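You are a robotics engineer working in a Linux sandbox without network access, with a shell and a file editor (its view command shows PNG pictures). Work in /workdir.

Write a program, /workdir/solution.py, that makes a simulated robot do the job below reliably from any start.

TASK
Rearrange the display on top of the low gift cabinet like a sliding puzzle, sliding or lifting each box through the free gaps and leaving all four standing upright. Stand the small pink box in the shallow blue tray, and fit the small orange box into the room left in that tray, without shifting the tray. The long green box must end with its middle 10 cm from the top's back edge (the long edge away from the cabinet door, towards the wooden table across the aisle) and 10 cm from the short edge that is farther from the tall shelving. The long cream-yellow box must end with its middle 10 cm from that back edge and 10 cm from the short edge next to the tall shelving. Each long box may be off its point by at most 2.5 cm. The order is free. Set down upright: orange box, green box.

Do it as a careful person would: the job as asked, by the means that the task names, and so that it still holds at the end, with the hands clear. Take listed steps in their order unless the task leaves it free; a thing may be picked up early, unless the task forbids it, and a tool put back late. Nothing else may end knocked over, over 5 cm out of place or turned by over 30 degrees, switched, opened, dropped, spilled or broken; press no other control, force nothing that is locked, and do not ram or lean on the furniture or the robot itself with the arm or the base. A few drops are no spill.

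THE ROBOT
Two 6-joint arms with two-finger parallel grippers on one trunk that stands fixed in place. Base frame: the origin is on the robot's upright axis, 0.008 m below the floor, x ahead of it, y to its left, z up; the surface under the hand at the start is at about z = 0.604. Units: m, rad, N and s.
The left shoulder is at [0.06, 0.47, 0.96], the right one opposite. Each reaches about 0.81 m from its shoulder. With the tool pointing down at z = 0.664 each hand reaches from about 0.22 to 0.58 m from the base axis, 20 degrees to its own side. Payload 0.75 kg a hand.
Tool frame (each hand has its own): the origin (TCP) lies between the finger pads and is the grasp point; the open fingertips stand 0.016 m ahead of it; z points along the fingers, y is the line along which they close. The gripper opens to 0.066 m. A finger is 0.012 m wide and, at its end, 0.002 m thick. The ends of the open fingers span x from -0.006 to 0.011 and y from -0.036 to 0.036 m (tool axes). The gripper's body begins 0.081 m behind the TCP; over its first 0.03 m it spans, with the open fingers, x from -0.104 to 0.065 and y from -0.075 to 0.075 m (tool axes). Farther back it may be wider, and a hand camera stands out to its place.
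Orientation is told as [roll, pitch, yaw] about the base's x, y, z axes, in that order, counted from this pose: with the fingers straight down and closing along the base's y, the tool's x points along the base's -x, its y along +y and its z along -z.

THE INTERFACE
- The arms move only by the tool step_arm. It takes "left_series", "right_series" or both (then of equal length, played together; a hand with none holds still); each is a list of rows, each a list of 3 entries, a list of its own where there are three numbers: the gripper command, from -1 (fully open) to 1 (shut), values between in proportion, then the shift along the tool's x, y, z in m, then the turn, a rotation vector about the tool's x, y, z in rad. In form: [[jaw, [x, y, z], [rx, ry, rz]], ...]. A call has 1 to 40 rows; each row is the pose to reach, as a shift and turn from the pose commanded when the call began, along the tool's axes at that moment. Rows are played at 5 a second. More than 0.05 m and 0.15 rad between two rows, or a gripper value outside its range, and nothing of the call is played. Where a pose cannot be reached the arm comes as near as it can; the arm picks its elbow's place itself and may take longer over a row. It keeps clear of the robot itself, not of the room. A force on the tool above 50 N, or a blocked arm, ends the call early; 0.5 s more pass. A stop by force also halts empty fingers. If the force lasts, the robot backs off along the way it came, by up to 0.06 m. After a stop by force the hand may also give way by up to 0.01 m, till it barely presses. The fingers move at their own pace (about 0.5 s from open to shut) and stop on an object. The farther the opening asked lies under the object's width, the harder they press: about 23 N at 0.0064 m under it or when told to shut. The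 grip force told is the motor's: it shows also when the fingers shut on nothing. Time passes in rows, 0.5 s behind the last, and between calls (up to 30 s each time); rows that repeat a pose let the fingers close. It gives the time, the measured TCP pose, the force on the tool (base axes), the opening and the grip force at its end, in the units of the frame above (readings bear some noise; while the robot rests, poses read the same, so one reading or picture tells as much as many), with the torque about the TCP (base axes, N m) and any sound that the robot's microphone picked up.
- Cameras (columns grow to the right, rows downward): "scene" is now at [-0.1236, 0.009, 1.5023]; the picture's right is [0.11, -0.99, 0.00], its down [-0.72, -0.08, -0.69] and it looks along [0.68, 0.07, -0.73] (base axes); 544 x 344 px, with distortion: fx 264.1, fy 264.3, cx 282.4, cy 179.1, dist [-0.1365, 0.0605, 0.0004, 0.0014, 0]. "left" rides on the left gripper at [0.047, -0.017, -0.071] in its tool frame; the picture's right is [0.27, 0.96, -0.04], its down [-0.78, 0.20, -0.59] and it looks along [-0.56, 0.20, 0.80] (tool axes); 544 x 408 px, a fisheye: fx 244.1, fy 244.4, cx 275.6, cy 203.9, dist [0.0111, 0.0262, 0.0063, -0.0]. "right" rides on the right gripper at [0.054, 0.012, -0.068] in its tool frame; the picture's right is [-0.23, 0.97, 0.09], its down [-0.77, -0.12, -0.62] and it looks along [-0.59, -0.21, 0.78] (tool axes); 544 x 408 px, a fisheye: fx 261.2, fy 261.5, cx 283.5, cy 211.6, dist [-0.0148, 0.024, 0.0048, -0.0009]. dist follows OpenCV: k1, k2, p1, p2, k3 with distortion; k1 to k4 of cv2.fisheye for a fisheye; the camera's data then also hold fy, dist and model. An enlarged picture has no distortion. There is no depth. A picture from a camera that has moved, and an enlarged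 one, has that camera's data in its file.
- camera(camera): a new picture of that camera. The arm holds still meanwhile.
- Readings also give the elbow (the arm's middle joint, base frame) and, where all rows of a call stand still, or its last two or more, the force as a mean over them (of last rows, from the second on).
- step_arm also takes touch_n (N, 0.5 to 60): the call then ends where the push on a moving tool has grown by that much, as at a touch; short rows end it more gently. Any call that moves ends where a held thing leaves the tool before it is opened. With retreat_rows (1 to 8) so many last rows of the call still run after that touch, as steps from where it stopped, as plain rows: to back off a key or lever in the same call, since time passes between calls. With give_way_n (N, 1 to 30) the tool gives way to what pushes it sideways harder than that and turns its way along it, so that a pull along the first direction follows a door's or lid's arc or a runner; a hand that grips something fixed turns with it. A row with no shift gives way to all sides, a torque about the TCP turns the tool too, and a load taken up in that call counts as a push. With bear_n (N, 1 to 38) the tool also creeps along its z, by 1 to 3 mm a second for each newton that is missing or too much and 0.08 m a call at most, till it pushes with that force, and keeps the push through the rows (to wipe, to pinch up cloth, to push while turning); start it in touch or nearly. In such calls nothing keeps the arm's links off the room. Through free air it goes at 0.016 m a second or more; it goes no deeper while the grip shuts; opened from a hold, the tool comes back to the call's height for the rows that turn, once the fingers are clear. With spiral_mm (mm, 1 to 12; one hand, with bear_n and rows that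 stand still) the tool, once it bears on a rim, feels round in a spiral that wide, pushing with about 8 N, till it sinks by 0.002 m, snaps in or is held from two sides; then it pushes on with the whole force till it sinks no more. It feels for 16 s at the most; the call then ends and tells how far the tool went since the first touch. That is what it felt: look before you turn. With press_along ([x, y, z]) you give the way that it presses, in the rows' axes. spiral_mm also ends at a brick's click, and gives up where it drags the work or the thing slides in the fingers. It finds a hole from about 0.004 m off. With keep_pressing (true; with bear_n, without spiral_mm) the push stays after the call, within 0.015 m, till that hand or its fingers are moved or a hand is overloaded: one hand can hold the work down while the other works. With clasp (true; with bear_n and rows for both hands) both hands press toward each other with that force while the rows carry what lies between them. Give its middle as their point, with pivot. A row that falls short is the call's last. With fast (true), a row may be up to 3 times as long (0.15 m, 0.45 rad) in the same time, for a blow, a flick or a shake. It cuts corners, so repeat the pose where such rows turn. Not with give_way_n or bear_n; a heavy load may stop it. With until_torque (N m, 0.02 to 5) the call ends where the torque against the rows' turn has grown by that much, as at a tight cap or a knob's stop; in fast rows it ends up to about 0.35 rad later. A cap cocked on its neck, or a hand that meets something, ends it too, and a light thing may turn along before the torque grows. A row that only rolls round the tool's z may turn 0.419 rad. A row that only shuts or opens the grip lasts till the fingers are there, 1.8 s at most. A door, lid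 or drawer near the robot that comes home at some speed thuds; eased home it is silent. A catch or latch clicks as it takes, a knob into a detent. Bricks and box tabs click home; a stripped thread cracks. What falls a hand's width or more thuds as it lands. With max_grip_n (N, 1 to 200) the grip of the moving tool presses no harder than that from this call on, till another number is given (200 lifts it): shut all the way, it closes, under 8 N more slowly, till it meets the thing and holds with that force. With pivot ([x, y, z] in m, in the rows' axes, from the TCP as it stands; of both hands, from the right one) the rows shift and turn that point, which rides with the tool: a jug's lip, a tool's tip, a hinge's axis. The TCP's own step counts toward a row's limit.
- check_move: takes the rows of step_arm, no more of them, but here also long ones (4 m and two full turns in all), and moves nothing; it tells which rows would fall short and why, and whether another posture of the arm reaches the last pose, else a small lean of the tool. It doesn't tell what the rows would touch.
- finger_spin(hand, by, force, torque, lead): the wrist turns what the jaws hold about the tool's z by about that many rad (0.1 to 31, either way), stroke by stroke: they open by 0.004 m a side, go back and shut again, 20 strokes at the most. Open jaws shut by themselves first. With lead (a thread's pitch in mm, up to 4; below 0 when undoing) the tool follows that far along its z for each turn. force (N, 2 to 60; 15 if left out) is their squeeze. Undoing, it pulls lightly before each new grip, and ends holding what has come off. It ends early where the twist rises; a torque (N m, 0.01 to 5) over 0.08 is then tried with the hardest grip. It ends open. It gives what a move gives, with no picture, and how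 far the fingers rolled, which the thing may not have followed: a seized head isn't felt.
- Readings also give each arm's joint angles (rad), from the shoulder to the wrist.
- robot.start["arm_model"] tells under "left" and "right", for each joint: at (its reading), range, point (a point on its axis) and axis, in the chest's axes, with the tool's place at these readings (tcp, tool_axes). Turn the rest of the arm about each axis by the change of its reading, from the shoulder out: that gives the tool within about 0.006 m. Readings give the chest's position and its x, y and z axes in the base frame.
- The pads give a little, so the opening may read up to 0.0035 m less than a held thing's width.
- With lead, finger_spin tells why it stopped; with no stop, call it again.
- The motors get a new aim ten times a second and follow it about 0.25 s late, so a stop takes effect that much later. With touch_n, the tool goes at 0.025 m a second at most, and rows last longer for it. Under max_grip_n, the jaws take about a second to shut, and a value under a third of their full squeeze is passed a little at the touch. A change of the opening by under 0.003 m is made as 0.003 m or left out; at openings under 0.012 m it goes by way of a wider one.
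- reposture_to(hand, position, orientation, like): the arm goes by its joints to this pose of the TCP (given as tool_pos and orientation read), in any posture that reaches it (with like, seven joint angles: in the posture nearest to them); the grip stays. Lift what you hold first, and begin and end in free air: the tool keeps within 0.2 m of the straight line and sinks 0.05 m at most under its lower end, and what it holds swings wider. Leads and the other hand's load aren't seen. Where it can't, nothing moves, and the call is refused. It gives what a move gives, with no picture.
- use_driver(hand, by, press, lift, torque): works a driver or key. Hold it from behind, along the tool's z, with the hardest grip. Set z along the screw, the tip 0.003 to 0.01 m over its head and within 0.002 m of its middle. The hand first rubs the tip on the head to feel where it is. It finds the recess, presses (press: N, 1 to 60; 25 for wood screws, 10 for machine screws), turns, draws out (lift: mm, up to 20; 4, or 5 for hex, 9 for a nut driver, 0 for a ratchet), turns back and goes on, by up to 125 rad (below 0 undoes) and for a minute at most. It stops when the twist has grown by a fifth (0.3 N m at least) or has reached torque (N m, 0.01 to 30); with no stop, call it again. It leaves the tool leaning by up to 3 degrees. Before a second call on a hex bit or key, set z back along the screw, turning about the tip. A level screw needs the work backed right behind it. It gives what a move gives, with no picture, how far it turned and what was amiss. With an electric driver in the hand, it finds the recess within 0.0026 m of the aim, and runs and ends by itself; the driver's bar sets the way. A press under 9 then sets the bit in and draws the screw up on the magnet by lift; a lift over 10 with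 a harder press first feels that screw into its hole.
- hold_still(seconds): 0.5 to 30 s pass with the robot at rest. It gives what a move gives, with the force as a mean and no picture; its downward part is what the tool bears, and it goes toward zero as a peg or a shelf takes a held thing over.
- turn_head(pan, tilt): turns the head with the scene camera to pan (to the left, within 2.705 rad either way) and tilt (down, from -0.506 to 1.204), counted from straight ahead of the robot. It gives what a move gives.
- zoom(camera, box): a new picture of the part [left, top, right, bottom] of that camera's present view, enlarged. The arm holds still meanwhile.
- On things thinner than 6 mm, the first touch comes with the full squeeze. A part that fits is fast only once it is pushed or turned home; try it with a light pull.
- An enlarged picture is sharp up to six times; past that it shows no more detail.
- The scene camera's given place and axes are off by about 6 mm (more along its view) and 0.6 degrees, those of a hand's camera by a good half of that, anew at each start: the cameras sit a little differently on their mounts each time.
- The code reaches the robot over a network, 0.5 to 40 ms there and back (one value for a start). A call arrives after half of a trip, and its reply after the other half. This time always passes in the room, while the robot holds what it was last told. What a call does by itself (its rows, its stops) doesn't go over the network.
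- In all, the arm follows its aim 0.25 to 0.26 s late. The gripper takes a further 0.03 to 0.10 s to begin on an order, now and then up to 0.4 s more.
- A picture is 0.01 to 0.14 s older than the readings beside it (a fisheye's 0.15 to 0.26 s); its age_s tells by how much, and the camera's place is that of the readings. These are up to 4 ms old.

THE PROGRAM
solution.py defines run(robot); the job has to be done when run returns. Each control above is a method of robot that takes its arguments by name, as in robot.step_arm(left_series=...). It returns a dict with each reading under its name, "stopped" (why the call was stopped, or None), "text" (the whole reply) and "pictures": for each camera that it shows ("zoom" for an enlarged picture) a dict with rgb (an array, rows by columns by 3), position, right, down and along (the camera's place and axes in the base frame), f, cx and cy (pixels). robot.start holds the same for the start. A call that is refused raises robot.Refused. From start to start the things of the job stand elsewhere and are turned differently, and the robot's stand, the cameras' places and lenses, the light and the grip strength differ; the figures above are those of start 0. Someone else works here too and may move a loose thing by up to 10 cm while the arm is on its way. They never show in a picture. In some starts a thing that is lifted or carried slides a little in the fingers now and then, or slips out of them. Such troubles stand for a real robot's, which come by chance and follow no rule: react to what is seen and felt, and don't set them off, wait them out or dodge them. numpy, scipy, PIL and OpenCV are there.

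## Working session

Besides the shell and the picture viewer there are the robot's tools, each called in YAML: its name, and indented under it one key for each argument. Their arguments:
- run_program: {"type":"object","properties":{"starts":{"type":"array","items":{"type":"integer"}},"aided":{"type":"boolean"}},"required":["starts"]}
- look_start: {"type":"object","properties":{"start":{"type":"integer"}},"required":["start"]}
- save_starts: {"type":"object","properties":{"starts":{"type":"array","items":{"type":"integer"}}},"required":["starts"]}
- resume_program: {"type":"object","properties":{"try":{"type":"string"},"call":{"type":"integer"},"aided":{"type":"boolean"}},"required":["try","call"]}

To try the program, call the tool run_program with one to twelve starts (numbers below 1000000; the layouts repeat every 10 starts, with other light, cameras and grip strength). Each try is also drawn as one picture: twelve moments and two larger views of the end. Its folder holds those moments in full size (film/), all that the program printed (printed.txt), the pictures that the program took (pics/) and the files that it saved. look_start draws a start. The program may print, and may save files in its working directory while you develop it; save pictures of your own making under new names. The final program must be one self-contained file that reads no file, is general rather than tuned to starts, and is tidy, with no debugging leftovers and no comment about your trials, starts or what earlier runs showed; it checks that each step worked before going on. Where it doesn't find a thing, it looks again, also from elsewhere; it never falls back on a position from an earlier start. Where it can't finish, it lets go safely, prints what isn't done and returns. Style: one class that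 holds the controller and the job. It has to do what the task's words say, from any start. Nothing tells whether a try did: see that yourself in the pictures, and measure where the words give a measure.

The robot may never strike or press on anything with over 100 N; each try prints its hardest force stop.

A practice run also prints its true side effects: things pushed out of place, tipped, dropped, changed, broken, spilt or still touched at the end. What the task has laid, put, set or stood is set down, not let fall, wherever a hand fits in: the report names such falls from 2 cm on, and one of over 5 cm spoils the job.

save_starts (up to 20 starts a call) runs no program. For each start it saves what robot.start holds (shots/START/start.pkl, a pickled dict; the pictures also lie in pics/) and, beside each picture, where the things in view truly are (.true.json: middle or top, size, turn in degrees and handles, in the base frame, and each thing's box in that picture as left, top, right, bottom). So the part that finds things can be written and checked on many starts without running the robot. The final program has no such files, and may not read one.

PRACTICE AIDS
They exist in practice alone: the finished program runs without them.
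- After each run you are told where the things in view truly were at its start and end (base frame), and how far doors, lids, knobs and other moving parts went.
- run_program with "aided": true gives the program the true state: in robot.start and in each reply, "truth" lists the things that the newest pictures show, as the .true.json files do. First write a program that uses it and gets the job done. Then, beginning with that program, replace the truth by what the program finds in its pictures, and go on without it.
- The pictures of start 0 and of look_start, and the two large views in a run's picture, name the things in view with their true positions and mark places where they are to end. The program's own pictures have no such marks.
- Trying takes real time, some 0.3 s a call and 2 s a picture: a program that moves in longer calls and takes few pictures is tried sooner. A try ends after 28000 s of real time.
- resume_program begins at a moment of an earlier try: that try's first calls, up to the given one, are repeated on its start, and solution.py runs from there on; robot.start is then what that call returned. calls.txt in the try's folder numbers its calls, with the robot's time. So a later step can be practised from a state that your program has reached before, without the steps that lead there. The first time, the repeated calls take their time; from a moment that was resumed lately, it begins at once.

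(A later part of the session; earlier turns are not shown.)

run_program:
  starts: [10,11,12,13,14,15,16,17,18,19]
  aided: true

```text
start 10: the program ran to its end; ended at 226 s after 137 calls; force stops 0; side effects: none; picture: runs/013_start10/film.png
truly, at the start (base frame, m): jelly mix box middle [0.332, 0.122, 0.657], turned -93.0 degrees; coin dish middle [0.464, 0.086, 0.611], turned -179.0 degrees; pudding mix box middle [0.334, 0.014, 0.657], turned -83.0 degrees; butter biscuits box middle [0.348, -0.137, 0.662], turned -72.0 degrees; gift cabinet top top [0.43, 0.094, 0.604], turned -89.0 degrees; matcha wafers box middle [0.31, 0.278, 0.662], turned -89.0 degrees
truly, at the end (base frame, m): jelly mix box middle [0.423, 0.084, 0.661], turned -89.0 degrees; coin dish middle [0.464, 0.086, 0.611], turned -179.0 degrees; pudding mix box middle [0.503, 0.086, 0.661], turned -89.0 degrees; butter biscuits box middle [0.487, -0.092, 0.662], turned -89.0 degrees; gift cabinet top top [0.43, 0.094, 0.604], turned -89.0 degrees; matcha wafers box middle [0.481, 0.283, 0.662], turned -89.0 degrees
truly, parts that move: gift cabinet door turns from 0 (shut) to 105 (open) degrees: 0 at the start, 0 to 0 on the way, 0 at the end
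.9 -0.3 -2.1] dq [ 0.7 -8.4  3.8 -4.9  4.5  7.9] F [-1.5, 2.6, -8.7]
  look23 #115 t192 cpu1.3 cab 97/87 tra 76/39 pin 68/48 ora 79/34 gre 79/148 cre 84/72  hand 82/138 slack [-0.3 -0.3 -0.2  2.1 -1.9 -0.4]  
      drive #116 l 5  err [ 1.4 -1.9  1.4] dq [ 1.8  2.1  6.3  1.4 -6.8 -4.1] F [-5.6, 4.4, 7.6]
      drive #117 l 1  err [ 1.  -1.1  0.9] dq [ 1.4  1.2  4.5 -2.2 -5.   7.7] F [3.7, -2.9, 0.5]
  look24 #119 t197 cpu1.2 cab 98/79 tra 76/38 pin 70/48 ora 82/34 gre 82/129 cre 83/72  hand 86/107 slack [ 0.  -0.3 -0.2  0.7 -1.5 -0.6]  
      jaws #120 0.0 -> 43.5, 7.0 N
      drive #121 l 3  err [ 1.5 -1.   3.2] dq [ 1.   8.9  2.8 -5.2 -7.4  8.5] F [8.9, -4.5, -14.9]
  look25 #123 t202 cpu1.4 cab 98/87 tra 75/37 pin 70/48 ora 78/33 gre 83/142 cre 83/72  hand 88/105 slack [ 0.1 -0.2 -0.3  1.2 -0.9 -0.7] HELD [ 0.3 -0.3] depth 17.0 lean -0.1 side -0.3 twist -0.1 gap -3.6  
STEP green  left held lean -0 grasp [ 0.3 -0.3 99.4] goal [483.  282.6 603.9] 91 vias 0 cost 0.17
      drive #124 l 14  err [-0.9  0.5 -0.8] dq [ 0.2  2.6 -9.4 -1.  10.9 -3.4] F [-14.6, 5.5, 1.2]
  look26 #126 t208 cpu1.3 cab 97/99 tra 75/37 pin 70/48 ora 84/33 gre 85/147 cre 83/72  hand 88/117 slack [ 0.1  0.1  0.  -0.1 -0.   0.2] HELD [0.1 0. ] depth 17.3 lean -0.1 side -0.2 twist -0.1 gap -3.6  
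STEP green  left held lean -0 grasp [ 0.1  0.  99.2] goal [483.  282.7 603.8] 91 vias 0 cost 0.00
      drive #127 l 2  err [-1.5  0.6  0.4] dq [-0.8  3.9 -6.8  3.2  1.2 -8.7] F [-11.2, 4.1, 3.6]
  look27 #129 t210 cpu1.3 cab 98/98 tra 75/37 pin 70/48 ora 84/33 gre 86/145 cre 83/72  hand 89/117 slack [-0.1 -0.  -0.   0.3 -0.2  0.2] HELD [ 0.4 -0.1] depth 16.8 lean -0.2 side -0.2 twist -0.1 gap -3.6  
      drive #130 l 1  err [-0.3  0.5 -1. ] dq [-0.6 -1.8 -1.1 -0.6  2.   1.3] F [-12.0, 4.9, 5.0]
      drive #131 l 1 DOWN err [0.7 0.3 1.9] dq [-0.9  3.8  0.7 -1.6 -3.5  1.5] F [-14.0, 5.6, 6.5]
      jaws #132 59.1 -> 59.6, 0.0 N
      drive #133 l 10  err [ 0.6  0.9 -0.1] dq [-0.9  2.  -3.7 -3.7  6.5  1.5] F [-1.8, 0.1, -8.6]
  look28 #135 t218 cpu1.2 cab 100/127 tra 78/47 pin 72/55 ora 78/33 gre 85/161 cre 81/72  hand 88/170 slack [ 0.1  0.2  0.1 -1.1  0.6 -0.1]  
      drive #136 l 28  err [-0.3 -1.1  0.4] dq [ 6.1  0.7  0.6 -3.1  0.2  8. ] F [10.4, -3.3, 4.3]
  look29 #137 t226 cpu0.5 cab 100/64 tra 75/37 pin 68/48 ora 78/33 gre 88/71 cre 83/72   
END real 511 cpu 67 tips [(11, array([-5.1,  1.1, -0.7]), array([-5.1,  1.8,  0.6])), (2, array([-3.6,  1.8, -1.6]), array([-3. ,  1.1,  0. ]))]

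start 11: the program ran to its end; ended at 227 s after 142 calls; force stops 0; side effects: none; picture: runs/013_start11/film.png
truly, at the start (base frame, m): jelly mix box middle [0.328, 0.144, 0.629], turned -21.0 degrees; coin dish middle [0.51, 0.101, 0.584], turned 94.0 degrees; pudding mix box middle [0.326, 0.048, 0.629], turned -11.0 degrees; butter biscuits box middle [0.378, -0.093, 0.634], turned -84.0 degrees; gift cabinet top top [0.433, 0.094, 0.578], turned -92.0 degrees; matcha wafers box middle [0.381, 0.278, 0.634], turned -103.0 degrees
truly, at the end (base frame, m): jelly mix box middle [0.509, 0.141, 0.633], turned 4.0 degrees; coin dish middle [0.512, 0.101, 0.584], turned 94.0 degrees; pudding mix box middle [0.517, 0.069, 0.633], turned 4.0 degrees; butter biscuits box middle [0.477, -0.089, 0.634], turned -92.0 degrees; gift cabinet top top [0.433, 0.094, 0.578], turned -92.0 degrees; matcha wafers box middle [0.491, 0.272, 0.634], turned -92.0 degrees
truly, parts that move: gift cabinet door turns from 0 (shut) to 105 (open) degrees: 0 at the start, 0 to 0 on the way, 0 at the end
01 tra 80/26 pin 95/42 ora 97/41 gre 87/162 cre 82/73  hand 87/139 slack [ 0.4 -0.2  0.  -1.5  0.6 -0.2]  
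      drive #120 l 5  err [1.2 1.1 0. ] dq [-3.  -1.5  4.8 -4.8 -6.8 -0.7] F [-9.3, 5.3, 8.0]
  look26 #122 t197 cpu0.5 cab 92/82 tra 80/26 pin 95/41 ora 95/42 gre 83/141 cre 82/73  hand 80/106 slack [ 0.5 -0.2 -0.2 -2.7  2.9 -0. ]  
      jaws #123 0.0 -> 41.4, 6.0 N
      drive #124 l 3  err [ 3.1 -1.7  0.6] dq [-0.4 -2.4 10.5 -0.5 -3.5 -1. ] F [10.6, -6.7, -15.9]
  look27 #126 t202 cpu0.6 cab 94/84 tra 95/22 pin 95/41 ora 97/42 gre 86/124 cre 83/73  hand 80/92 slack [ 0.2 -0.1  0.1 -2.   1.2 -0.7] HELD [ 0.1 -0. ] depth 17.5 lean -0.0 side 0.3 twist 0.3 gap -5.5  
STEP green  left held lean -0 grasp [ 0.1 -0.  96.5] goal [485.9 274.9 578. ] 89 vias 0 cost 0.29
      drive #127 l 9  err [-0.5 -0.1  0.6] dq [ 0.7  1.8 -1.   0.  -2.6 -2. ] F [-16.2, 7.3, 2.7]
  look28 #129 t206 cpu1.4 cab 95/98 tra 68/35 pin 92/42 ora 100/42 gre 83/133 cre 80/73  hand 87/105 slack [ 0.1 -0.1 -0.1 -0.  -0.3  0.1] HELD [-0.2 -0. ] depth 17.5 lean -0.3 side 0.3 twist 0.3 gap -5.5  
STEP green  left held lean -0 grasp [-0.2 -0.  96.5] goal [485.8 275.  578. ] 89 vias 0 cost 0.14
      drive #130 l 2  err [-1.4  0.9  0.1] dq [-0.7  1.4 -2.5  1.6 -4.9 -0.5] F [-14.4, 7.7, 4.9]
  look29 #132 t209 cpu1.3 cab 94/99 tra 67/34 pin 93/43 ora 100/44 gre 83/132 cre 78/73  hand 87/106 slack [ 0.1  0.   0.1  0.1 -0.4  0.2] HELD [-0.5 -0.1] depth 17.5 lean -0.3 side 0.1 twist 0.3 gap -5.5  
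      drive #133 l 1  err [-2.   1.3  0.3] dq [-1.1  2.2 -3.6  2.2 -6.9 -2.6] F [-14.8, 8.5, 4.6]
      drive #134 l 1  err [ 2.  -1.9  2.2] dq [ 2.4  1.   8.4 -1.8 -6.1  4.8] F [-14.9, 8.1, 4.1]
      drive #135 l 1  err [ 0.4 -0.9  0.9] dq [ 1.5  0.7  2.7 -0.2 -2.7  1.8] F [4.6, -3.8, -2.6]
      drive #136 l 1 DOWN err [ 2.  -0.8  1.8] dq [  0.4  -0.8  11.3  -1.9 -12.5   0.9] F [-15.6, 7.5, 9.7]
      jaws #137 58.7 -> 58.5, 0.2 N
      drive #138 l 10  err [ 1.9 -0.3 -0.4] dq [-1.4 -1.6  1.5  0.6  7.8 -3.9] F [-4.1, 1.2, -8.5]
  look30 #140 t219 cpu1.3 cab 96/117 tra 72/37 pin 90/44 ora 100/43 gre 83/159 cre 84/73  hand 88/150 slack [-0.3 -0.   0.  -0.6 -1.4  0.8]  
      drive #141 l 28  err [ 1.2  0.9 -1.7] dq [-3.1 -2.8 -3.2 -2.5  5.4  3.6] F [11.3, -6.7, 5.5]
  look31 #142 t226 cpu0.5 cab 93/66 tra 58/34 pin 88/45 ora 100/44 gre 89/67 cre 79/73   
END real 508 cpu 66 tips [(13, array([-2.7,  1.2, -0.6]), array([-2.3,  1.5,  1.3])), (3, array([ 1.9, -2.4, -1.2]), array([ 1.8, -3. ,  0.8]))]

start 12: the program ran to its end; ended at 414 s after 173 calls; force stops 0; side effects: none; picture: runs/013_start12/film.png
truly, at the start (base frame, m): jelly mix box middle [0.295, 0.174, 0.643], turned -86.0 degrees; coin dish middle [0.5, 0.107, 0.597], turned 76.0 degrees; pudding mix box middle [0.302, 0.08, 0.643], turned -89.0 degrees; butter biscuits box middle [0.382, 0.018, 0.648], turned -83.0 degrees; gift cabinet top top [0.427, 0.129, 0.59], turned -86.0 degrees; matcha wafers box middle [0.374, 0.314, 0.648], turned -92.0 degrees
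truly, at the end (base frame, m): jelly mix box middle [0.49, 0.065, 0.647], turned 166.0 degrees; coin dish middle [0.501, 0.106, 0.597], turned 76.0 degrees; pudding mix box middle [0.302, 0.08, 0.643], turned -89.0 degrees; butter biscuits box middle [0.386, 0.018, 0.648], turned -83.0 degrees; gift cabinet top top [0.427, 0.129, 0.59], turned -86.0 degrees; matcha wafers box middle [0.467, 0.321, 0.648], turned -87.0 degrees
truly, parts that move: gift cabinet door turns from 0 (shut) to 105 (open) degrees: 0 at the start, 0 to 0 on the way, 0 at the end
 cpu2.0 cab 94/71 tra 98/71 pin 77/103 ora 28/57 gre 89/73 cre 82/123  hand 73/237 slack [-0.  -0.2 -0.1 -1.   0.2  0.3] HELD [1.2 0.7] depth 15.4 lean 19.5 side 0.7 twist 0.1 gap 0.4   ERR orange [  5.1   0.  -31.5] tilt 0
STEP cream  right held lean 19 grasp [  1.2   0.7 100.7] goal [494.1 -51.6 591.2] 19 vias 2 cost 0.96
Trouble: row 30 steps farther than a row can; nothing moved
      drive #154 r 1 DOWN err [-0. -0.  0.] dq [ 0.  0. -0.  0. -0. -0.] F [7.3, 9.5, -7.0]
  look31 #157 t368 cpu2.0 cab 94/71 tra 98/70 pin 77/104 ora 28/57 gre 90/73 cre 81/122  hand 73/236 slack [-0.  -0.1 -0.1 -0.8  0.   0.1] HELD [1.2 0.7] depth 15.3 lean 19.5 side 0.7 twist 0.1 gap 0.4   ERR orange [  5.    0.  -31.5] tilt 0
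STEP cream  right held lean 19 grasp [  1.2   0.7 100.7] goal [494.1 -51.6 591.2] 19 vias 2 cost 0.96
Trouble: row 30 steps farther than a row can; nothing moved
      drive #159 r 1 DOWN err [-0.  -0.1  0. ] dq [ 0.1  0.3 -0.5 -0.1  0.2  0.3] F [7.7, 9.3, -6.8]
  look32 #162 t383 cpu1.9 cab 94/72 tra 98/72 pin 78/107 ora 29/57 gre 89/73 cre 81/124  hand 73/243 slack [-0.  -0.1 -0.1 -0.9  0.   0.3] HELD [1.2 0.7] depth 15.3 lean 19.4 side 0.7 twist 0.1 gap 0.4   ERR orange [  5.    0.  -31.6] tilt 0
STEP cream  right held lean 19 grasp [  1.2   0.7 100.7] goal [494.2 -51.6 591.2] 19 vias 2 cost 0.96
Trouble: row 30 steps farther than a row can; nothing moved
      drive #164 r 1 DOWN err [0. 0. 0.] dq [ 0. -0.  0.  0. -0. -0.] F [6.8, 8.3, -6.5]
  look33 #167 t396 cpu2.0 cab 94/71 tra 98/72 pin 77/104 ora 28/57 gre 90/73 cre 81/122  hand 73/238 slack [-0.  -0.1 -0.1 -0.7  0.1  0.2] HELD [1.2 0.7] depth 15.3 lean 19.4 side 0.7 twist 0.1 gap 0.4   ERR orange [  5.1   0.  -31.6] tilt 0
      drive #168 r 3  err [-0.9 -2.3 -2.2] dq [ 1.9 -3.7  1.   2.3 -9.3  5.5] F [-10.3, -14.9, 4.6]
      drive #169 r 1  err [ 1.  -0.3  1.6] dq [ 1.   2.3  2.2  5.2 -4.4 -1.8] F [8.0, 9.1, -13.3]
      drive #170 r 1 DOWN err [1.7 3.1 2.7] dq [-1.1 -2.8 16.   2.9 -7.1 -5.5] F [-15.0, -19.2, 10.3]
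      jaws #171 59.1 -> 59.7, 0.0 N
      drive #172 r 10  err [0.4 1.2 7.1] dq [-0.4 13.5 -3.1 -2.   1.4  6.3] F [-0.2, -0.8, -8.0]
      drive #173 r 34  err [ 0.1  2.  -0.2] dq [-2.  -7.1  5.6 -1.2 -0.1 -5.6] F [6.5, 10.9, 4.5]
Not done: the orange box doesn't stand in its place.
Not done: the cream box doesn't stand in its place.
END real 1067 cpu 258 tips [(7, array([ 2.9, -2.7, -0.1]), array([ 3. , -2.4,  1.8])), (1, array([-0.5,  1.2, -4.2]), array([-1.9,  1.5, -2.6]))]

start 13: the program ran to its end; ended at 257 s after 145 calls; force stops 0; side effects: none; picture: runs/013_start13/film.png
truly, at the start (base frame, m): jelly mix box middle [0.393, -0.013, 0.629], turned -89.0 degrees; coin dish middle [0.511, -0.061, 0.584], turned 165.0 degrees; pudding mix box middle [0.346, -0.124, 0.629], turned 56.0 degrees; butter biscuits box middle [0.44, -0.254, 0.634], turned -91.0 degrees; gift cabinet top top [0.472, -0.033, 0.578], turned -90.0 degrees; matcha wafers box middle [0.409, 0.185, 0.634], turned -84.0 degrees; bath salts pouch middle [0.72, -0.556, 0.811], turned -105.0 degrees; tissues box middle [0.72, -0.605, 1.007], turned -89.0 degrees
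truly, at the end (base frame, m): jelly mix box middle [0.539, -0.068, 0.633], turned -102.0 degrees; coin dish middle [0.514, -0.059, 0.584], turned 165.0 degrees; pudding mix box middle [0.472, -0.048, 0.633], turned -105.0 degrees; butter biscuits box middle [0.521, -0.212, 0.634], turned -90.0 degrees; gift cabinet top top [0.472, -0.033, 0.578], turned -90.0 degrees; matcha wafers box middle [0.524, 0.146, 0.634], turned -90.0 degrees
truly, parts that move: gift cabinet door turns from 0 (shut) to 105 (open) degrees: 0 at the start, 0 to 0 on the way, 0 at the end
  3.7  2.1 -0.3 -5.5] F [-10.5, -6.5, 7.1]
  look26 #123 t217 cpu2.9 cab 98/110 tra 54/31 pin 100/31 ora 62/48 gre 92/71 cre 64/174  hand 85/159 slack [-0.1 -0.1  0.4 -1.2 -0.4 -0.9]  
      drive #124 r 5  err [-0.2 -0.3  0.4] dq [ 0.5  1.1 -0.8 -0.6 -1.5 -2.3] F [-12.5, -6.5, 8.6]
  look27 #126 t222 cpu3.5 cab 97/93 tra 51/31 pin 100/31 ora 62/48 gre 94/71 cre 35/153  hand 53/125 slack [-0.1  0.1  0.3 -1.2 -0.7 -0.3]  
      jaws #127 0.0 -> 45.9, 6.3 N
      drive #128 r 3  err [ 0.9  1.2 -0.3] dq [-1.1 -3.2  6.  -0.9 -1.6 -0.7] F [14.0, 9.2, -16.6]
  look28 #130 t229 cpu2.0 cab 97/100 tra 54/31 pin 100/31 ora 62/48 gre 94/72 cre 39/144  hand 56/120 slack [-0.   0.1 -0.2 -0.2 -0.7 -0.7] HELD [ 0.4 -0.2] depth 18.4 lean -0.5 side 0.1 twist 0.5 gap 0.6  
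STEP cream  right held lean -1 grasp [ 0.4 -0.2 94.4] goal [ 529.3 -208.3  576.3] 90 vias 0 cost 0.21
      drive #131 r 8  err [ 1.  -0.2 -0.7] dq [ 2.9 -1.9  1.8 -4.8  3.7  4.3] F [-23.9, -13.5, 4.6]
  look29 #133 t234 cpu2.1 cab 95/94 tra 51/31 pin 96/31 ora 60/48 gre 94/73 cre 40/144  hand 56/108 slack [ 0.1 -0.  -0.2  1.  -0.3 -0.1] HELD [ 0.2 -0.1] depth 18.3 lean -0.6 side 0.2 twist 0.5 gap 0.6  
STEP cream  right held lean -1 grasp [ 0.2 -0.1 94.5] goal [ 529.3 -208.3  576.4] 90 vias 0 cost 0.11
      drive #134 r 2  err [-1.3  0.3  0.6] dq [-2.6  2.5 -3.3  2.7 -2.3  0.1] F [-18.5, -12.7, 6.6]
  look30 #136 t237 cpu2.1 cab 94/93 tra 48/29 pin 100/31 ora 60/48 gre 95/73 cre 43/142  hand 57/110 slack [ 0.1 -0.  -0.2  0.6  0.1  0.3] HELD [0.1 0.3] depth 18.4 lean -0.3 side 0.2 twist 0.4 gap 0.6  
      drive #137 r 1  err [-1.3 -1.5 -0.5] dq [ -0.9  -3.8   5.6   5.2 -14.6  -2.8] F [-20.1, -11.4, 6.1]
      drive #138 r 1  err [-0.8 -0.2  1.9] dq [-0.5  5.4 -4.1 -0.4 -3.6  0.5] F [23.0, 15.1, -16.8]
      drive #139 r 1 DOWN err [-0.7 -0.1  3. ] dq [ -0.4  10.4 -10.6  -0.    1.5   1.4] F [-15.4, -9.2, 6.5]
      jaws #140 57.3 -> 57.1, 0.0 N
      drive #141 r 10  err [ 1.6  1.3 -0.3] dq [-0.4 -2.9  4.6  0.1  5.1  1.2] F [-3.4, -2.5, -8.4]
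  look31 #143 t247 cpu3.0 cab 95/121 tra 62/40 pin 100/34 ora 60/61 gre 94/73 cre 64/169  hand 83/182 slack [ 0.2  0.  -0.2  1.9  2.3  1. ]  
      drive #144 r 32  err [1.4 0.1 0.9] dq [-2.5 -1.   3.2  6.3  3.1 -9. ] F [11.4, 7.7, 5.0]
  look32 #145 t257 cpu1.1 cab 95/66 tra 48/29 pin 100/31 ora 62/48 gre 95/73 cre 47/69   
END real 617 cpu 112 tips [(3, array([ 0.1, -2.1,  1.5]), array([1.4, 0.4, 2. ])), (10, array([-1.2,  3.5, -0.4]), array([-1.8,  2.9,  0.3]))]

start 14: the program ran to its end; ended at 204 s after 158 calls; force stops 0; side effects: none; picture: runs/013_start14/film.png
truly, at the start (base frame, m): jelly mix box middle [0.614, 0.416, 0.695], turned 118.0 degrees; coin dish middle [0.497, 0.449, 0.645], turned 78.0 degrees; pudding mix box middle [0.638, 0.537, 0.695], turned -16.0 degrees; butter biscuits box middle [0.543, 0.649, 0.7], turned 82.0 degrees; gift cabinet top top [0.514, 0.454, 0.638], turned 86.0 degrees; matcha wafers box middle [0.545, 0.242, 0.7], turned 78.0 degrees
truly, at the end (base frame, m): jelly mix box middle [0.49, 0.406, 0.699], turned 167.0 degrees; coin dish middle [0.499, 0.449, 0.645], turned 77.0 degrees; pudding mix box middle [0.506, 0.494, 0.699], turned -13.0 degrees; butter biscuits box middle [0.543, 0.649, 0.7], turned 82.0 degrees; matcha wafers box middle [0.545, 0.242, 0.7], turned 78.0 degrees
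truly, parts that move: gift cabinet door turns from 0 (shut) to 105 (open) degrees: 0 at the start, 0 to 0 on the way, 0 at the end
d lean 10 grasp [ 1.  -0.1 98.9] goal [509.8 492.4 640.8] -13 vias 0 cost 0.34
      drive #139 l 2  err [-1.6  0.1 -0. ] dq [ 0.3  0.7 -0.5 -4.5 -7.7  0.2] F [-8.1, -1.4, 4.7]
  look33 #141 t174 cpu2.1 cab 84/69 tra 78/42 pin 83/83 ora 92/132 gre 66/103 cre 80/71  hand 86/287 slack [-0.2  0.   0.1 -0.5  0.1  1.2] HELD [ 0.8 -0.2] depth 16.0 lean 9.7 side 0.1 twist -0.1 gap -6.2 MOVED ['green'] MISSING []  ERR green [ 7.  -4.   0.1] tilt 0
Trouble: something isn't where it was
      drive #142 l 2 DOWN err [ 1.6 -0.   0.7] dq [-0.2  0.7  1.2  3.   4.6 -4.1] F [12.4, 1.0, -12.0]
  look34 #145 t179 cpu2.1 cab 95/83 tra 80/40 pin 87/80 ora 87/132 gre 69/108 cre 78/78  hand 90/300 slack [ 0.  -0.1 -0.1 -0.7  0.5 -0.2] HELD [ 1.  -0.1] depth 16.0 lean 9.8 side 0.1 twist -0.1 gap -6.2 MOVED ['green'] MISSING []  ERR green [ 7.6 -3.9  0.1] tilt 0
STEP orange  left held lean 10 grasp [ 1.  -0.1 98.6] goal [509.8 492.2 640.8] -13 vias 0 cost 0.35
      drive #146 l 2  err [-2.4 -0.5 -0.6] dq [-0.1  0.2 -2.1  1.4 -8.   2. ] F [-13.2, -2.1, 4.9]
      drive #147 l 1  err [-1.7  0.3 -0.5] dq [-0.8 -0.2 -1.  -2.2 -5.9  3.3] F [-6.2, 1.0, -2.6]
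  look35 #149 t183 cpu2.1 cab 83/66 tra 80/41 pin 86/81 ora 93/130 gre 66/103 cre 84/72  hand 89/283 slack [-0.  -0.1  0.  -0.7  0.4  1. ] HELD [0.9 0.2] depth 15.8 lean 9.6 side 0.1 twist -0.1 gap -6.2 MOVED ['green'] MISSING []  ERR green [ 6.9 -3.8  0.1] tilt 0
Trouble: something isn't where it was
      drive #150 l 2 DOWN err [ 1.1 -0.6  0.5] dq [ 0.   0.4  1.1  6.7  2.2 -6.8] F [9.1, 0.4, -11.4]
  look36 #153 t188 cpu2.2 cab 95/81 tra 85/40 pin 85/78 ora 87/134 gre 66/109 cre 81/75  hand 89/299 slack [-0.   0.  -0.3 -0.9  0.1 -0.3] HELD [1. 0.] depth 15.7 lean 9.7 side 0.1 twist -0.1 gap -6.2 MOVED ['green'] MISSING []  ERR green [ 7.8 -3.   0.1] tilt 0
      drive #154 l 2  err [-1.3  0.7  0.1] dq [ -1.6  -0.1   2.1  -3.  -10.7   5. ] F [-3.2, 0.5, 5.4]
      drive #155 l 1 DOWN err [0.1 0.5 3.2] dq [-0.4  8.2 -1.  -4.6 -6.1  5.5] F [-7.8, 0.4, 11.0]
      jaws #156 58.5 -> 58.1, 0.1 N
      drive #157 l 10  err [ 0.5  0.2 -0.1] dq [ 0.3  2.5 -5.4 -0.9 11.3  2.3] F [-1.9, -0.1, -10.7]
      drive #158 l 34  err [ 0.6 -0.9  0.4] dq [ 3.4  0.9 -0.  -1.4  4.5  9.8] F [12.6, -1.5, 4.1]
Not done: the green box doesn't stand in its place.
Not done: the cream box doesn't stand in its place.
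END real 525 cpu 85 tips [(7, array([ 2.3, -1. , -3.4]), array([ 1.2, -0.5, -0.4])), (1, array([ 5.1,  2.5, -5.2]), array([-0., -0., -0.]))]

start 15: the program ran to its end; ended at 272 s after 176 calls; force stops 0; side effects: none; picture: runs/013_start15/film.png
truly, at the start (base frame, m): jelly mix box middle [0.304, 0.114, 0.647], turned 105.0 degrees; coin dish middle [0.508, 0.089, 0.602], turned -165.0 degrees; pudding mix box middle [0.325, -0.068, 0.647], turned -124.0 degrees; butter biscuits box middle [0.42, -0.149, 0.652], turned -85.0 degrees; gift cabinet top top [0.422, 0.067, 0.595], turned -86.0 degrees; matcha wafers box middle [0.355, 0.203, 0.652], turned -72.0 degrees
truly, at the end (base frame, m): jelly mix box middle [0.464, 0.077, 0.651], turned 106.0 degrees; coin dish middle [0.51, 0.089, 0.602], turned -165.0 degrees; pudding mix box middle [0.539, 0.098, 0.651], turned -75.0 degrees; butter biscuits box middle [0.42, -0.149, 0.652], turned -85.0 degrees; gift cabinet top top [0.422, 0.067, 0.595], turned -86.0 degrees; matcha wafers box middle [0.355, 0.203, 0.652], turned -72.0 degrees
truly, parts that move: gift cabinet door turns from 0 (shut) to 105 (open) degrees: 0 at the start, 0 to 0 on the way, 0 at the end
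goal [461.2 259.4 591.6] 94 vias 0 cost 0.35
      jaws #151 61.6 -> 61.2, 0.0 N
      drive #152 l 7  err [-0.4 -1.3 -0. ] dq [ 3.8 -2.   4.2 -2.4 -3.9  5.4] F [1.2, -1.8, 5.5]
  look34 #154 t230 cpu2.9 cab 100/104 tra 61/26 pin 65/40 ora 84/32 gre 89/167 cre 54/70  hand 87/142 slack [ 0.  -0.3 -0.1  1.6 -1.7 -0.4] MOVED ['cream'] MISSING [] 
Trouble: something isn't where it was
      drive #155 l 7 DOWN err [-1.1  0.3 -1.9] dq [ 0.4 -0.9 -6.6  2.6  8.2 -2.7] F [-2.0, 1.5, -11.6]
  look35 #158 t236 cpu2.8 cab 98/126 tra 62/24 pin 60/38 ora 84/32 gre 89/169 cre 54/70  hand 86/146 slack [-0.   0.3  0.1  0.3 -0.4  0.2] MOVED ['cream'] MISSING [] 
STEP green  left free lean 0 grasp [ 0.   0.  96.2] goal [461.2 259.4 591.6] 94 vias 0 cost 0.35
      jaws #159 61.7 -> 61.2, 0.0 N
      drive #160 l 7  err [-0.4  1.3 -0.1] dq [-2.9 -0.9  1.1  2.2 -7.6 -7.4] F [-0.9, -0.4, 5.3]
  look36 #162 t243 cpu2.9 cab 100/107 tra 68/22 pin 62/37 ora 84/32 gre 87/166 cre 54/70  hand 85/140 slack [-0.2 -0.2  0.1  1.8 -0.7 -0.4] MOVED ['cream', 'cream'] MISSING [] 
Trouble: something isn't where it was
      drive #163 l 7 DOWN err [-0.3  0.7 -1.1] dq [ 0.9  2.7 -8.8 -3.7 12.3  2.8] F [-1.3, 2.1, -10.6]
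  look37 #166 t249 cpu3.0 cab 97/129 tra 60/23 pin 60/38 ora 84/32 gre 88/170 cre 52/70  hand 86/148 slack [0.1 0.3 0.2 0.4 0.1 0.3] MOVED ['cream', 'cream'] MISSING [] 
STEP green  left free lean 0 grasp [ 0.   0.  96.2] goal [461.2 259.5 591.6] 94 vias 0 cost 0.34
      jaws #167 61.8 -> 61.2, 0.1 N
      drive #168 l 7  err [-3.2  1.6 -1.8] dq [ 0.6 -3.  -3.8  4.1 -6.3 -4.9] F [-8.6, 9.0, 7.3]
      drive #169 l 1  err [ 0.1  0.3 -0.6] dq [-1.6 -2.5  1.9  2.4 -2.4 -2.9] F [-3.6, 2.5, -8.2]
  look38 #171 t256 cpu2.9 cab 100/107 tra 60/25 pin 63/38 ora 84/32 gre 88/168 cre 55/70  hand 85/142 slack [-0.  -0.3 -0.1  1.5 -1.3 -0.4] MOVED ['cream', 'cream'] MISSING [] 
Trouble: something isn't where it was
      drive #172 l 7 DOWN err [ 0.   0.  -0.8] dq [-0.2  0.9 -5.   1.   9.1  1.8] F [-1.3, 0.5, -10.1]
  look39 #175 t263 cpu2.6 cab 97/128 tra 56/25 pin 63/38 ora 84/32 gre 90/169 cre 55/70  hand 87/147 slack [0.1 0.3 0.1 0.2 0.2 0.2]  
      drive #176 l 31  err [-0.2  0.6 -0.9] dq [-3.   2.3 -5.1  1.8  4.2  1.2] F [11.2, -3.6, 1.9]
Not done: the green box doesn't stand in its place.
Not done: the cream box doesn't stand in its place.
END real 665 cpu 109 tips [(13, array([ 2.7, -4.5, -3.7]), array([ 2. , -4.5, -4.6])), (1, array([ 4.4,  2.4, -4.9]), array([-0., -0., -0.]))]

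start 16: the program ran to its end; ended at 283 s after 220 calls; force stops 1, the hardest at 50 N; side effects: butter biscuits is still touched; picture: runs/013_start16/film.png
truly, at the start (base frame, m): jelly mix box middle [0.538, -0.484, 0.713], turned -29.0 degrees; coin dish middle [0.43, -0.337, 0.661], turned -123.0 degrees; pudding mix box middle [0.632, -0.369, 0.713], turned 29.0 degrees; butter biscuits box middle [0.645, -0.245, 0.718], turned 54.0 degrees; gift cabinet top top [0.478, -0.356, 0.654], turned 51.0 degrees; matcha wafers box middle [0.418, -0.567, 0.718], turned 68.0 degrees
truly, at the end (base frame, m): jelly mix box middle [0.404, -0.376, 0.717], turned -33.0 degrees; coin dish middle [0.43, -0.337, 0.661], turned -123.0 degrees; pudding mix box middle [0.632, -0.369, 0.713], turned 29.0 degrees; butter biscuits box middle [0.641, -0.246, 0.719], turned 54.0 degrees; gift cabinet top top [0.478, -0.356, 0.654], turned 51.0 degrees; matcha wafers box middle [0.286, -0.482, 0.718], turned 51.0 degrees
truly, parts that move: gift cabinet door turns from 0 (shut) to 105 (open) degrees: 0 at the start, 0 to 0 on the way, 0 at the end
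4  5.6] F [-0.9, 1.0, 13.0]
      drive #198 r 1 DOWN err [0.9 0.6 1.3] dq [-0.1  5.   1.3 -8.6 -4.2  7.7] F [-1.2, 2.0, 12.0]
      jaws #199 64.4 -> 64.8, 0.1 N
      drive #200 r 10  err [ 0.4  0.3 -0.3] dq [-3.9 -0.  -1.2  3.1  4.3 -4.1] F [4.1, -0.7, -8.8]
  look47 #202 t253 cpu2.2 cab 99/144 tra 87/57 pin 97/88 ora 72/76 gre 64/139 cre 65/114  hand 71/299 slack [-0.   0.1 -0.2  1.   0.5 -0.1]  
STEP cream  right free lean 20 grasp [  0.    0.  110.7] goal [ 556.8 -135.7  651. ] 52 vias 0 cost 0.79
      drive #204 r 48  err [-0.4 -2.2 -0.7] dq [  1.4   4.8 -10.4   5.6   3.9   5.2] F [-30.5, -10.1, -2.5]
  look48 #206 t267 cpu1.4 cab 99/178 tra 93/80 pin 95/96 ora 57/66 gre 81/76 cre 80/180  hand 85/352 slack [ 0.3  0.1  0.3  2.2 -3.5 -0.5]  
STEP cream  right free lean 20 grasp [  0.    0.  110.7] goal [ 557.  -135.6  650. ] 52 vias 0 cost 0.48
      jaws #207 67.8 -> 64.8, 0.1 N
      drive #208 r 6  err [-1.9  0.2 -3.2] dq [-2.  -3.6 -1.9  3.7 -3.2 -3.1] F [7.0, 1.7, 4.9]
      drive #209 r 1  err [1.2 0.5 2.7] dq [-0.1 -0.1  8.9  0.4 -5.3 -1.5] F [1.1, 0.6, -9.2]
      drive #210 r 1  err [-0.7 -0.2 -1.1] dq [ 0.1  1.9 -7.6 -1.2  5.2  1.8] F [4.2, 1.5, -4.3]
  look49 #212 t274 cpu1.1 cab 100/160 tra 90/64 pin 98/98 ora 62/61 gre 76/59 cre 77/166  hand 83/295 slack [-0.1  0.2  0.2  1.9 -0.6 -1.1]  
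      drive #213 r 5  err [-1.9 -0.3 -0.9] dq [ -0.7  -1.6   2.2   3.3 -11.   -1.1] F [-10.5, -4.4, 4.7]
      drive #214 r 1  err [-1.5  0.  -0.7] dq [-0.4 -0.8  0.3 -0.  -6.8  0.6] F [4.5, 1.5, -5.6]
  look50 #216 t278 cpu0.6 cab 100/126 tra 97/46 pin 97/71 ora 83/49 gre 76/55 cre 78/152  hand 86/195 slack [ 0.1  0.1 -0.1  1.9  0.5 -1.5]  
      jaws #217 0.0 -> 52.5, 7.3 N
   TEXT 218 stops so far: 1, the hardest at 50 N
   TEXT 218 stopped in row 4 (right hand): the force on the tool passed its limit at 50 N (the readings are from after the stop); the commanded pose is now the measured one
Trouble: step_arm stopped: stopped in row 4 (right hand): the force on the tool passed its limit at 50 N (the readings are from after the stop); the commanded pose is now the measured one
Trouble: row 1 steps farther than a row can; nothing moved
The hand may not be clear: row 1 steps farther than a row can; nothing moved
Not done: the orange box doesn't stand in its place.
Not done: the cream box doesn't stand in its place.
END real 612 cpu 87 tips [(1, array([ 0.1, -0.2, -4.2]), array([-0., -0., -0.])), (30, array([-2.9, -0. , -0.1]), array([-2.9, -0.6,  0.6]))]

start 17: the program ran to its end; ended at 203 s after 135 calls; force stops 0; side effects: none; picture: runs/013_start17/film.png
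truly, at the start (base frame, m): jelly mix box middle [0.376, 0.211, 0.654], turned -102.0 degrees; coin dish middle [0.57, 0.153, 0.607], turned -79.0 degrees; pudding mix box middle [0.373, 0.108, 0.654], turned -74.0 degrees; butter biscuits box middle [0.472, -0.048, 0.659], turned -86.0 degrees; gift cabinet top top [0.472, 0.12, 0.6], turned -87.0 degrees; matcha wafers box middle [0.446, 0.35, 0.659], turned -87.0 degrees
truly, at the end (base frame, m): jelly mix box middle [0.562, 0.199, 0.658], turned -169.0 degrees; coin dish middle [0.57, 0.153, 0.607], turned -79.0 degrees; pudding mix box middle [0.56, 0.122, 0.658], turned -79.0 degrees; butter biscuits box middle [0.537, -0.069, 0.659], turned -117.0 degrees; gift cabinet top top [0.472, 0.12, 0.6], turned -87.0 degrees; matcha wafers box middle [0.518, 0.314, 0.659], turned -132.0 degrees
truly, parts that move: gift cabinet door turns from 0 (shut) to 105 (open) degrees: 0 at the start, 0 to 0 on the way, 0 at the end
dq [-1.3 -1.4  0.3  0.2 -6.8  0.9] F [-5.8, 5.8, 6.6]
  look24 #113 t170 cpu0.6 cab 98/107 tra 96/52 pin 94/39 ora 78/124 gre 97/48 cre 82/118  hand 82/241 slack [ 0.  -0.4 -0.1  1.1 -2.1 -0.1]  
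      drive #114 l 5  err [ 0.1 -0.1  0.3] dq [ -1.9   0.2  -0.1  15.   -1.4 -20.1] F [-6.6, 6.9, 7.4]
  look25 #116 t172 cpu0.6 cab 98/89 tra 100/40 pin 100/30 ora 86/152 gre 94/37 cre 80/98  hand 86/204 slack [ 0.4 -0.5 -0.3  0.8 -6.9 -0.2]  
      jaws #117 0.0 -> 36.9, 6.0 N
      drive #118 l 3  err [ 0.7 -0.7  0.1] dq [-0.3 -1.7  3.7  0.5 -1.4 -7.2] F [8.6, -9.8, -13.0]
  look26 #120 t178 cpu0.6 cab 98/92 tra 91/59 pin 100/33 ora 90/135 gre 93/45 cre 84/93  hand 89/212 slack [ 0.1 -0.3 -0.1  0.9 -1.  -0.4] HELD [-0.2  0.4] depth 8.4 lean -20.5 side 0.3 twist 0.1 gap -7.1  
STEP orange  left held lean -21 grasp [-0.2  0.4 98.4] goal [555.4 125.  605. ] 101 vias 2 cost 1.12
      drive #121 l 16  err [0.6 0.5 0.1] dq [  1.   -0.9   3.8 -10.1  -2.6  11.4] F [-21.4, 10.7, 4.8]
  look27 #123 t183 cpu0.6 cab 98/98 tra 89/55 pin 80/98 ora 93/109 gre 98/67 cre 82/87  hand 85/195 slack [ 0.2  0.5  0.1  0.   0.8 -1.5] HELD [-0.7  0.3] depth 2.9 lean -20.1 side 0.3 twist 0.2 gap -7.1  
STEP orange  left held lean -20 grasp [ -0.7   0.3 103.8] goal [555.2 124.8 605.1] 101 vias 0 cost 0.86
      drive #124 l 2  err [-0.6  2.2 -0.6] dq [-1.9  3.2 -7.8 -2.9  0.7 -2.1] F [-18.3, 11.0, 6.5]
      drive #125 l 1  err [ 0.7  0.4 -0.2] dq [-0.4 -2.2  4.6 -4.3 -2.7 -0.9] F [-19.9, 12.7, 5.5]
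  look28 #127 t186 cpu0.6 cab 98/96 tra 86/52 pin 83/92 ora 90/104 gre 97/67 cre 83/91  hand 87/188 slack [ 0.2  0.2  0.2 -0.   0.6 -1. ] HELD [-0.5  0.1] depth 3.2 lean -20.1 side 0.4 twist 0.2 gap -7.1  
      drive #128 l 1  err [0.4 0.8 0.6] dq [-0.9  1.8 -1.3 -2.9 -0.3 -0.4] F [-7.1, 5.3, 4.9]
      drive #129 l 1 DOWN err [ 1.7 -0.2  2.8] dq [-0.6  0.9  8.8 -5.  -7.8  5.4] F [-17.3, 11.1, 8.3]
      jaws #130 55.7 -> 55.6, 0.0 N
      drive #131 l 10  err [ 2.2 -1.1  6. ] dq [ 1.1  7.2  5.2 -4.5  1.8 -1.8] F [7.6, -4.4, -7.1]
  look29 #133 t193 cpu3.0 cab 99/125 tra 68/50 pin 92/41 ora 43/90 gre 97/67 cre 82/128  hand 67/170 slack [0.1 0.3 0.  0.2 0.5 0.1]  
      drive #134 l 29  err [ 1.7 -1.4 -1. ] dq [ 2.2 -8.8  4.4  1.9  0.8  0.7] F [12.2, -3.6, 4.2]
  look30 #135 t203 cpu1.0 cab 97/73 tra 54/33 pin 95/41 ora 53/45 gre 97/67 cre 87/72   
END real 475 cpu 52 tips [(11, array([ 0.9, -1.6, -3.1]), array([ 0.8, -1.1, -1. ])), (2, array([-5.7, -0.8,  4.2]), array([-4. , -1. ,  5.7]))]

start 18: the program ran to its end; ended at 326 s after 170 calls; force stops 0; side effects: none; picture: runs/013_start18/film.png
truly, at the start (base frame, m): jelly mix box middle [0.327, -0.035, 0.638], turned -82.0 degrees; coin dish middle [0.498, -0.095, 0.593], turned 173.0 degrees; pudding mix box middle [0.333, -0.127, 0.638], turned -94.0 degrees; butter biscuits box middle [0.41, -0.288, 0.643], turned -95.0 degrees; gift cabinet top top [0.464, -0.088, 0.586], turned -89.0 degrees; matcha wafers box middle [0.44, 0.122, 0.643], turned -88.0 degrees; bath salts pouch middle [0.717, -0.614, 0.823], turned -88.0 degrees
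truly, at the end (base frame, m): jelly mix box middle [0.454, -0.087, 0.642], turned -97.0 degrees; coin dish middle [0.499, -0.093, 0.593], turned 173.0 degrees; pudding mix box middle [0.537, -0.1, 0.642], turned -97.0 degrees; butter biscuits box middle [0.522, -0.269, 0.643], turned -88.0 degrees; gift cabinet top top [0.464, -0.088, 0.586], turned -89.0 degrees; matcha wafers box middle [0.51, 0.096, 0.643], turned -89.0 degrees
truly, parts that move: gift cabinet door turns from 0 (shut) to 105 (open) degrees: 0 at the start, 0 to 0 on the way, 0 at the end
 587.2] 91 vias 0 cost 0.22
      jaws #146 61.0 -> 60.8, 0.0 N
      drive #147 r 6  err [-0.9  0.  -0.1] dq [-1.2  0.4 -1.6  0.4 -0.7 -1.4] F [-10.0, -5.1, 6.9]
  look35 #149 t293 cpu1.8 cab 99/110 tra 79/54 pin 89/86 ora 67/78 gre 100/96 cre 74/178  hand 83/303 slack [ 0.3  0.4  0.4  0.3 -3.5 -0.7]  
      drive #150 r 5  err [-0.8 -0.3 -0.1] dq [-0.2 -0.  -0.5 -0.1 -3.2  1.7] F [-8.3, -4.8, 7.8]
  look36 #152 t296 cpu2.2 cab 98/100 tra 77/44 pin 90/60 ora 83/54 gre 98/82 cre 75/154  hand 88/192 slack [ 0.2  0.   0.5  0.5 -3.6 -1.5]  
      jaws #153 0.0 -> 46.2, 6.2 N
      drive #154 r 3  err [0.5 0.1 1. ] dq [-0.2  3.4 -2.1  1.7  2.9  0.5] F [10.9, 5.7, -16.2]
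  look37 #156 t303 cpu1.1 cab 98/90 tra 76/38 pin 81/64 ora 63/46 gre 100/84 cre 78/146  hand 79/169 slack [-0.2  0.2 -0.2 -0.5 -1.1 -0.5] HELD [ 1.1 -0.3] depth 19.7 lean -0.2 side 0.1 twist -0.4 gap 0.2  
STEP cream  right held lean -0 grasp [ 1.1 -0.3 93.7] goal [ 517.6 -268.   587.1] 92 vias 0 cost 0.14
      drive #157 r 9  err [ 1.4  1.2 -0.7] dq [-0.4 -3.   3.4 -1.7  5.9 -2.9] F [-16.9, -6.5, 3.4]
  look38 #159 t307 cpu1.7 cab 94/73 tra 76/38 pin 78/65 ora 68/41 gre 100/86 cre 71/140  hand 66/136 slack [-0.1 -0.2 -0.  -1.   0.4  1.1] HELD [ 1.7 -0.1] depth 19.2 lean -0.0 side 0.2 twist -0.4 gap 0.2  
STEP cream  right held lean -0 grasp [ 1.7 -0.1 94.1] goal [ 517.5 -268.   587.3] 91 vias 0 cost 0.00
      drive #160 r 2  err [-0.3 -0.5  1. ] dq [ 0.7  1.3  1.9 -0.4 -7.7 -2.2] F [-14.8, -6.5, 5.1]
  look39 #162 t310 cpu2.2 cab 95/71 tra 73/38 pin 73/65 ora 63/46 gre 100/84 cre 76/138  hand 65/135 slack [-0.  -0.   0.1 -1.1  0.7  0.6] HELD [1.4 0. ] depth 19.4 lean 0.0 side 0.2 twist -0.4 gap 0.2  
      drive #163 r 1  err [-0.5 -0.5  0.1] dq [ 1.1  1.2 -2.2 -2.1 -0.6  1. ] F [-13.3, -5.3, 4.5]
      drive #164 r 1 DOWN err [1.4 0.4 3. ] dq [ 0.5  4.1  4.3 -0.5 -7.3 -0.7] F [-15.0, -6.6, 8.2]
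      jaws #165 58.0 -> 58.3, 0.1 N
      drive #166 r 10  err [2.  0.8 0.4] dq [-0.7 -3.8  8.7  2.4 -1.5 -1.8] F [0.5, 0.8, -8.4]
  look40 #168 t318 cpu2.0 cab 98/139 tra 76/55 pin 75/77 ora 61/68 gre 95/116 cre 72/174  hand 76/309 slack [ 0.2 -0.2 -0.1  0.6 -0.6  0.5]  
      drive #169 r 24  err [ 1.3 -1.5 -0.4] dq [ 5.5 -2.5  0.9  1.5  1.  10.5] F [12.1, 4.8, 3.8]
  look41 #170 t326 cpu0.9 cab 96/60 tra 73/38 pin 89/48 ora 53/28 gre 100/75 cre 61/71   
END real 805 cpu 161 tips [(3, array([ 0.7,  2.4, -3.8]), array([-1.4, -1.3, -0.9])), (9, array([ 4.5,  0.8, -4.6]), array([ 4.5,  0.2, -2.5]))]

start 19: the program ran to its end; ended at 186 s after 130 calls; force stops 0; side effects: none; picture: runs/013_start19/film.png
truly, at the start (base frame, m): jelly mix box middle [0.328, 0.136, 0.623], turned -168.0 degrees; coin dish middle [0.471, 0.126, 0.578], turned 4.0 degrees; pudding mix box middle [0.327, 0.066, 0.623], turned 177.0 degrees; butter biscuits box middle [0.444, -0.059, 0.628], turned -84.0 degrees; gift cabinet top top [0.427, 0.095, 0.572], turned -85.0 degrees; matcha wafers box middle [0.289, 0.291, 0.628], turned -83.0 degrees
truly, at the end (base frame, m): jelly mix box middle [0.51, 0.127, 0.627], turned -87.0 degrees; coin dish middle [0.473, 0.125, 0.578], turned 4.0 degrees; pudding mix box middle [0.43, 0.122, 0.627], turned 94.0 degrees; butter biscuits box middle [0.489, -0.08, 0.628], turned -100.0 degrees; gift cabinet top top [0.427, 0.095, 0.572], turned -85.0 degrees; matcha wafers box middle [0.46, 0.278, 0.628], turned -85.0 degrees
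truly, parts that move: gift cabinet door turns from 0 (shut) to 105 (open) degrees: 0 at the start, 0 to 0 on the way, 0 at the end
-87 vias 0 cost 1.09
      jaws #106 55.6 -> 56.8, 0.0 N
      drive #107 l 6  err [-0.1 -0.5  0.9] dq [ 1.4  1.   1.8 -1.7 -3.1 10.3] F [-10.7, 13.2, 7.0]
  look23 #109 t155 cpu0.5 cab 96/104 tra 90/30 pin 92/57 ora 86/124 gre 90/71 cre 87/90  hand 92/238 slack [ 0.3  0.1 -0.1  1.2 -1.8  0. ]  
      drive #110 l 5  err [ 0.4  0.1 -0.3] dq [-0.  -1.   0.8 -2.9  0.3  4.6] F [-9.2, 13.2, 9.2]
  look24 #112 t157 cpu0.8 cab 95/86 tra 90/20 pin 82/62 ora 77/144 gre 87/41 cre 83/105  hand 81/248 slack [-0.2  0.  -0.  -0.2 -2.5  1.2]  
      jaws #113 0.0 -> 35.2, 6.8 N
      drive #114 l 3  err [-0.2  0.4  0.2] dq [ 0.   1.9 -3.5 -0.3  2.2  0.7] F [10.2, -14.8, -13.3]
  look25 #116 t162 cpu0.9 cab 96/95 tra 100/7 pin 78/28 ora 86/119 gre 89/68 cre 83/72  hand 90/181 slack [ 0.3 -0.  -0.1  0.5  0.  -1.9] HELD [ 1.6 -0.2] depth 19.1 lean 0.1 side -0.1 twist -0.2 gap -6.2  
STEP orange  left held lean 0 grasp [ 1.6 -0.2 83.4] goal [429.4 119.9 572.3] -87 vias 0 cost 0.98
      drive #117 l 21  err [-0.1 -0.7 -1.1] dq [ 1.4 -1.5 -1.4 -1.3  6.7  7.9] F [-13.8, 12.0, 6.8]
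  look26 #119 t168 cpu1.2 cab 95/70 tra 97/78 pin 90/61 ora 76/137 gre 68/95 cre 77/109  hand 74/278 slack [-0.  -0.5 -0.  -1.2 -0.6 -1.7] HELD [ 1.7 -0.2] depth 19.6 lean -0.4 side 0.1 twist -0.2 gap -6.2  
STEP orange  left held lean -0 grasp [ 1.7 -0.2 82.9] goal [429.6 119.3 572.4] -86 vias 0 cost 0.50
      drive #120 l 2  err [ 0.2 -0.9  0.4] dq [ 3.1 -2.2  6.8 -7.  -6.8 12.3] F [-14.3, 12.2, 7.9]
  look27 #122 t171 cpu1.4 cab 95/68 tra 96/81 pin 82/67 ora 77/134 gre 64/99 cre 77/116  hand 72/304 slack [-0.  -0.3  0.1 -1.  -0.7 -1.3] HELD [1.6 0. ] depth 19.4 lean -0.4 side 0.2 twist -0.1 gap -6.2  
      drive #123 l 1  err [-0.6 -0.2 -0.9] dq [ 1.6 -2.4  1.5 -1.8 -0.8  7.6] F [3.2, -3.0, 2.0]
      drive #124 l 1 DOWN err [ 0.8 -0.8  2.5] dq [ 1.3  3.1  4.2 -3.8 -7.6  9.6] F [-14.1, 12.9, 9.9]
      jaws #125 52.6 -> 52.8, 0.1 N
      drive #126 l 10  err [ 0.5 -0.9 -1.1] dq [ 0.2 -6.2  7.8  1.3 -3.1 -2. ] F [-1.2, 0.9, -8.7]
  look28 #128 t179 cpu0.8 cab 97/92 tra 88/68 pin 76/77 ora 90/105 gre 75/94 cre 82/140  hand 83/279 slack [ 0.2 -0.1 -0.2  0.9  0.7 -1.2]  
      drive #129 l 26  err [-0.   1.1 -1.4] dq [-3.   1.8 -6.4 -1.3  6.  -4.8] F [12.3, -3.8, 3.8]
  look29 #130 t186 cpu0.4 cab 96/60 tra 74/27 pin 87/32 ora 95/41 gre 91/72 cre 84/73   
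END real 430 cpu 44 tips [(11, array([-1.2,  0.1,  7.1]), array([-0.8,  0.4,  5.1])), (4, array([ 1.1, -3.7,  2.4]), array([-1.9, -2.8,  0.7]))]
```

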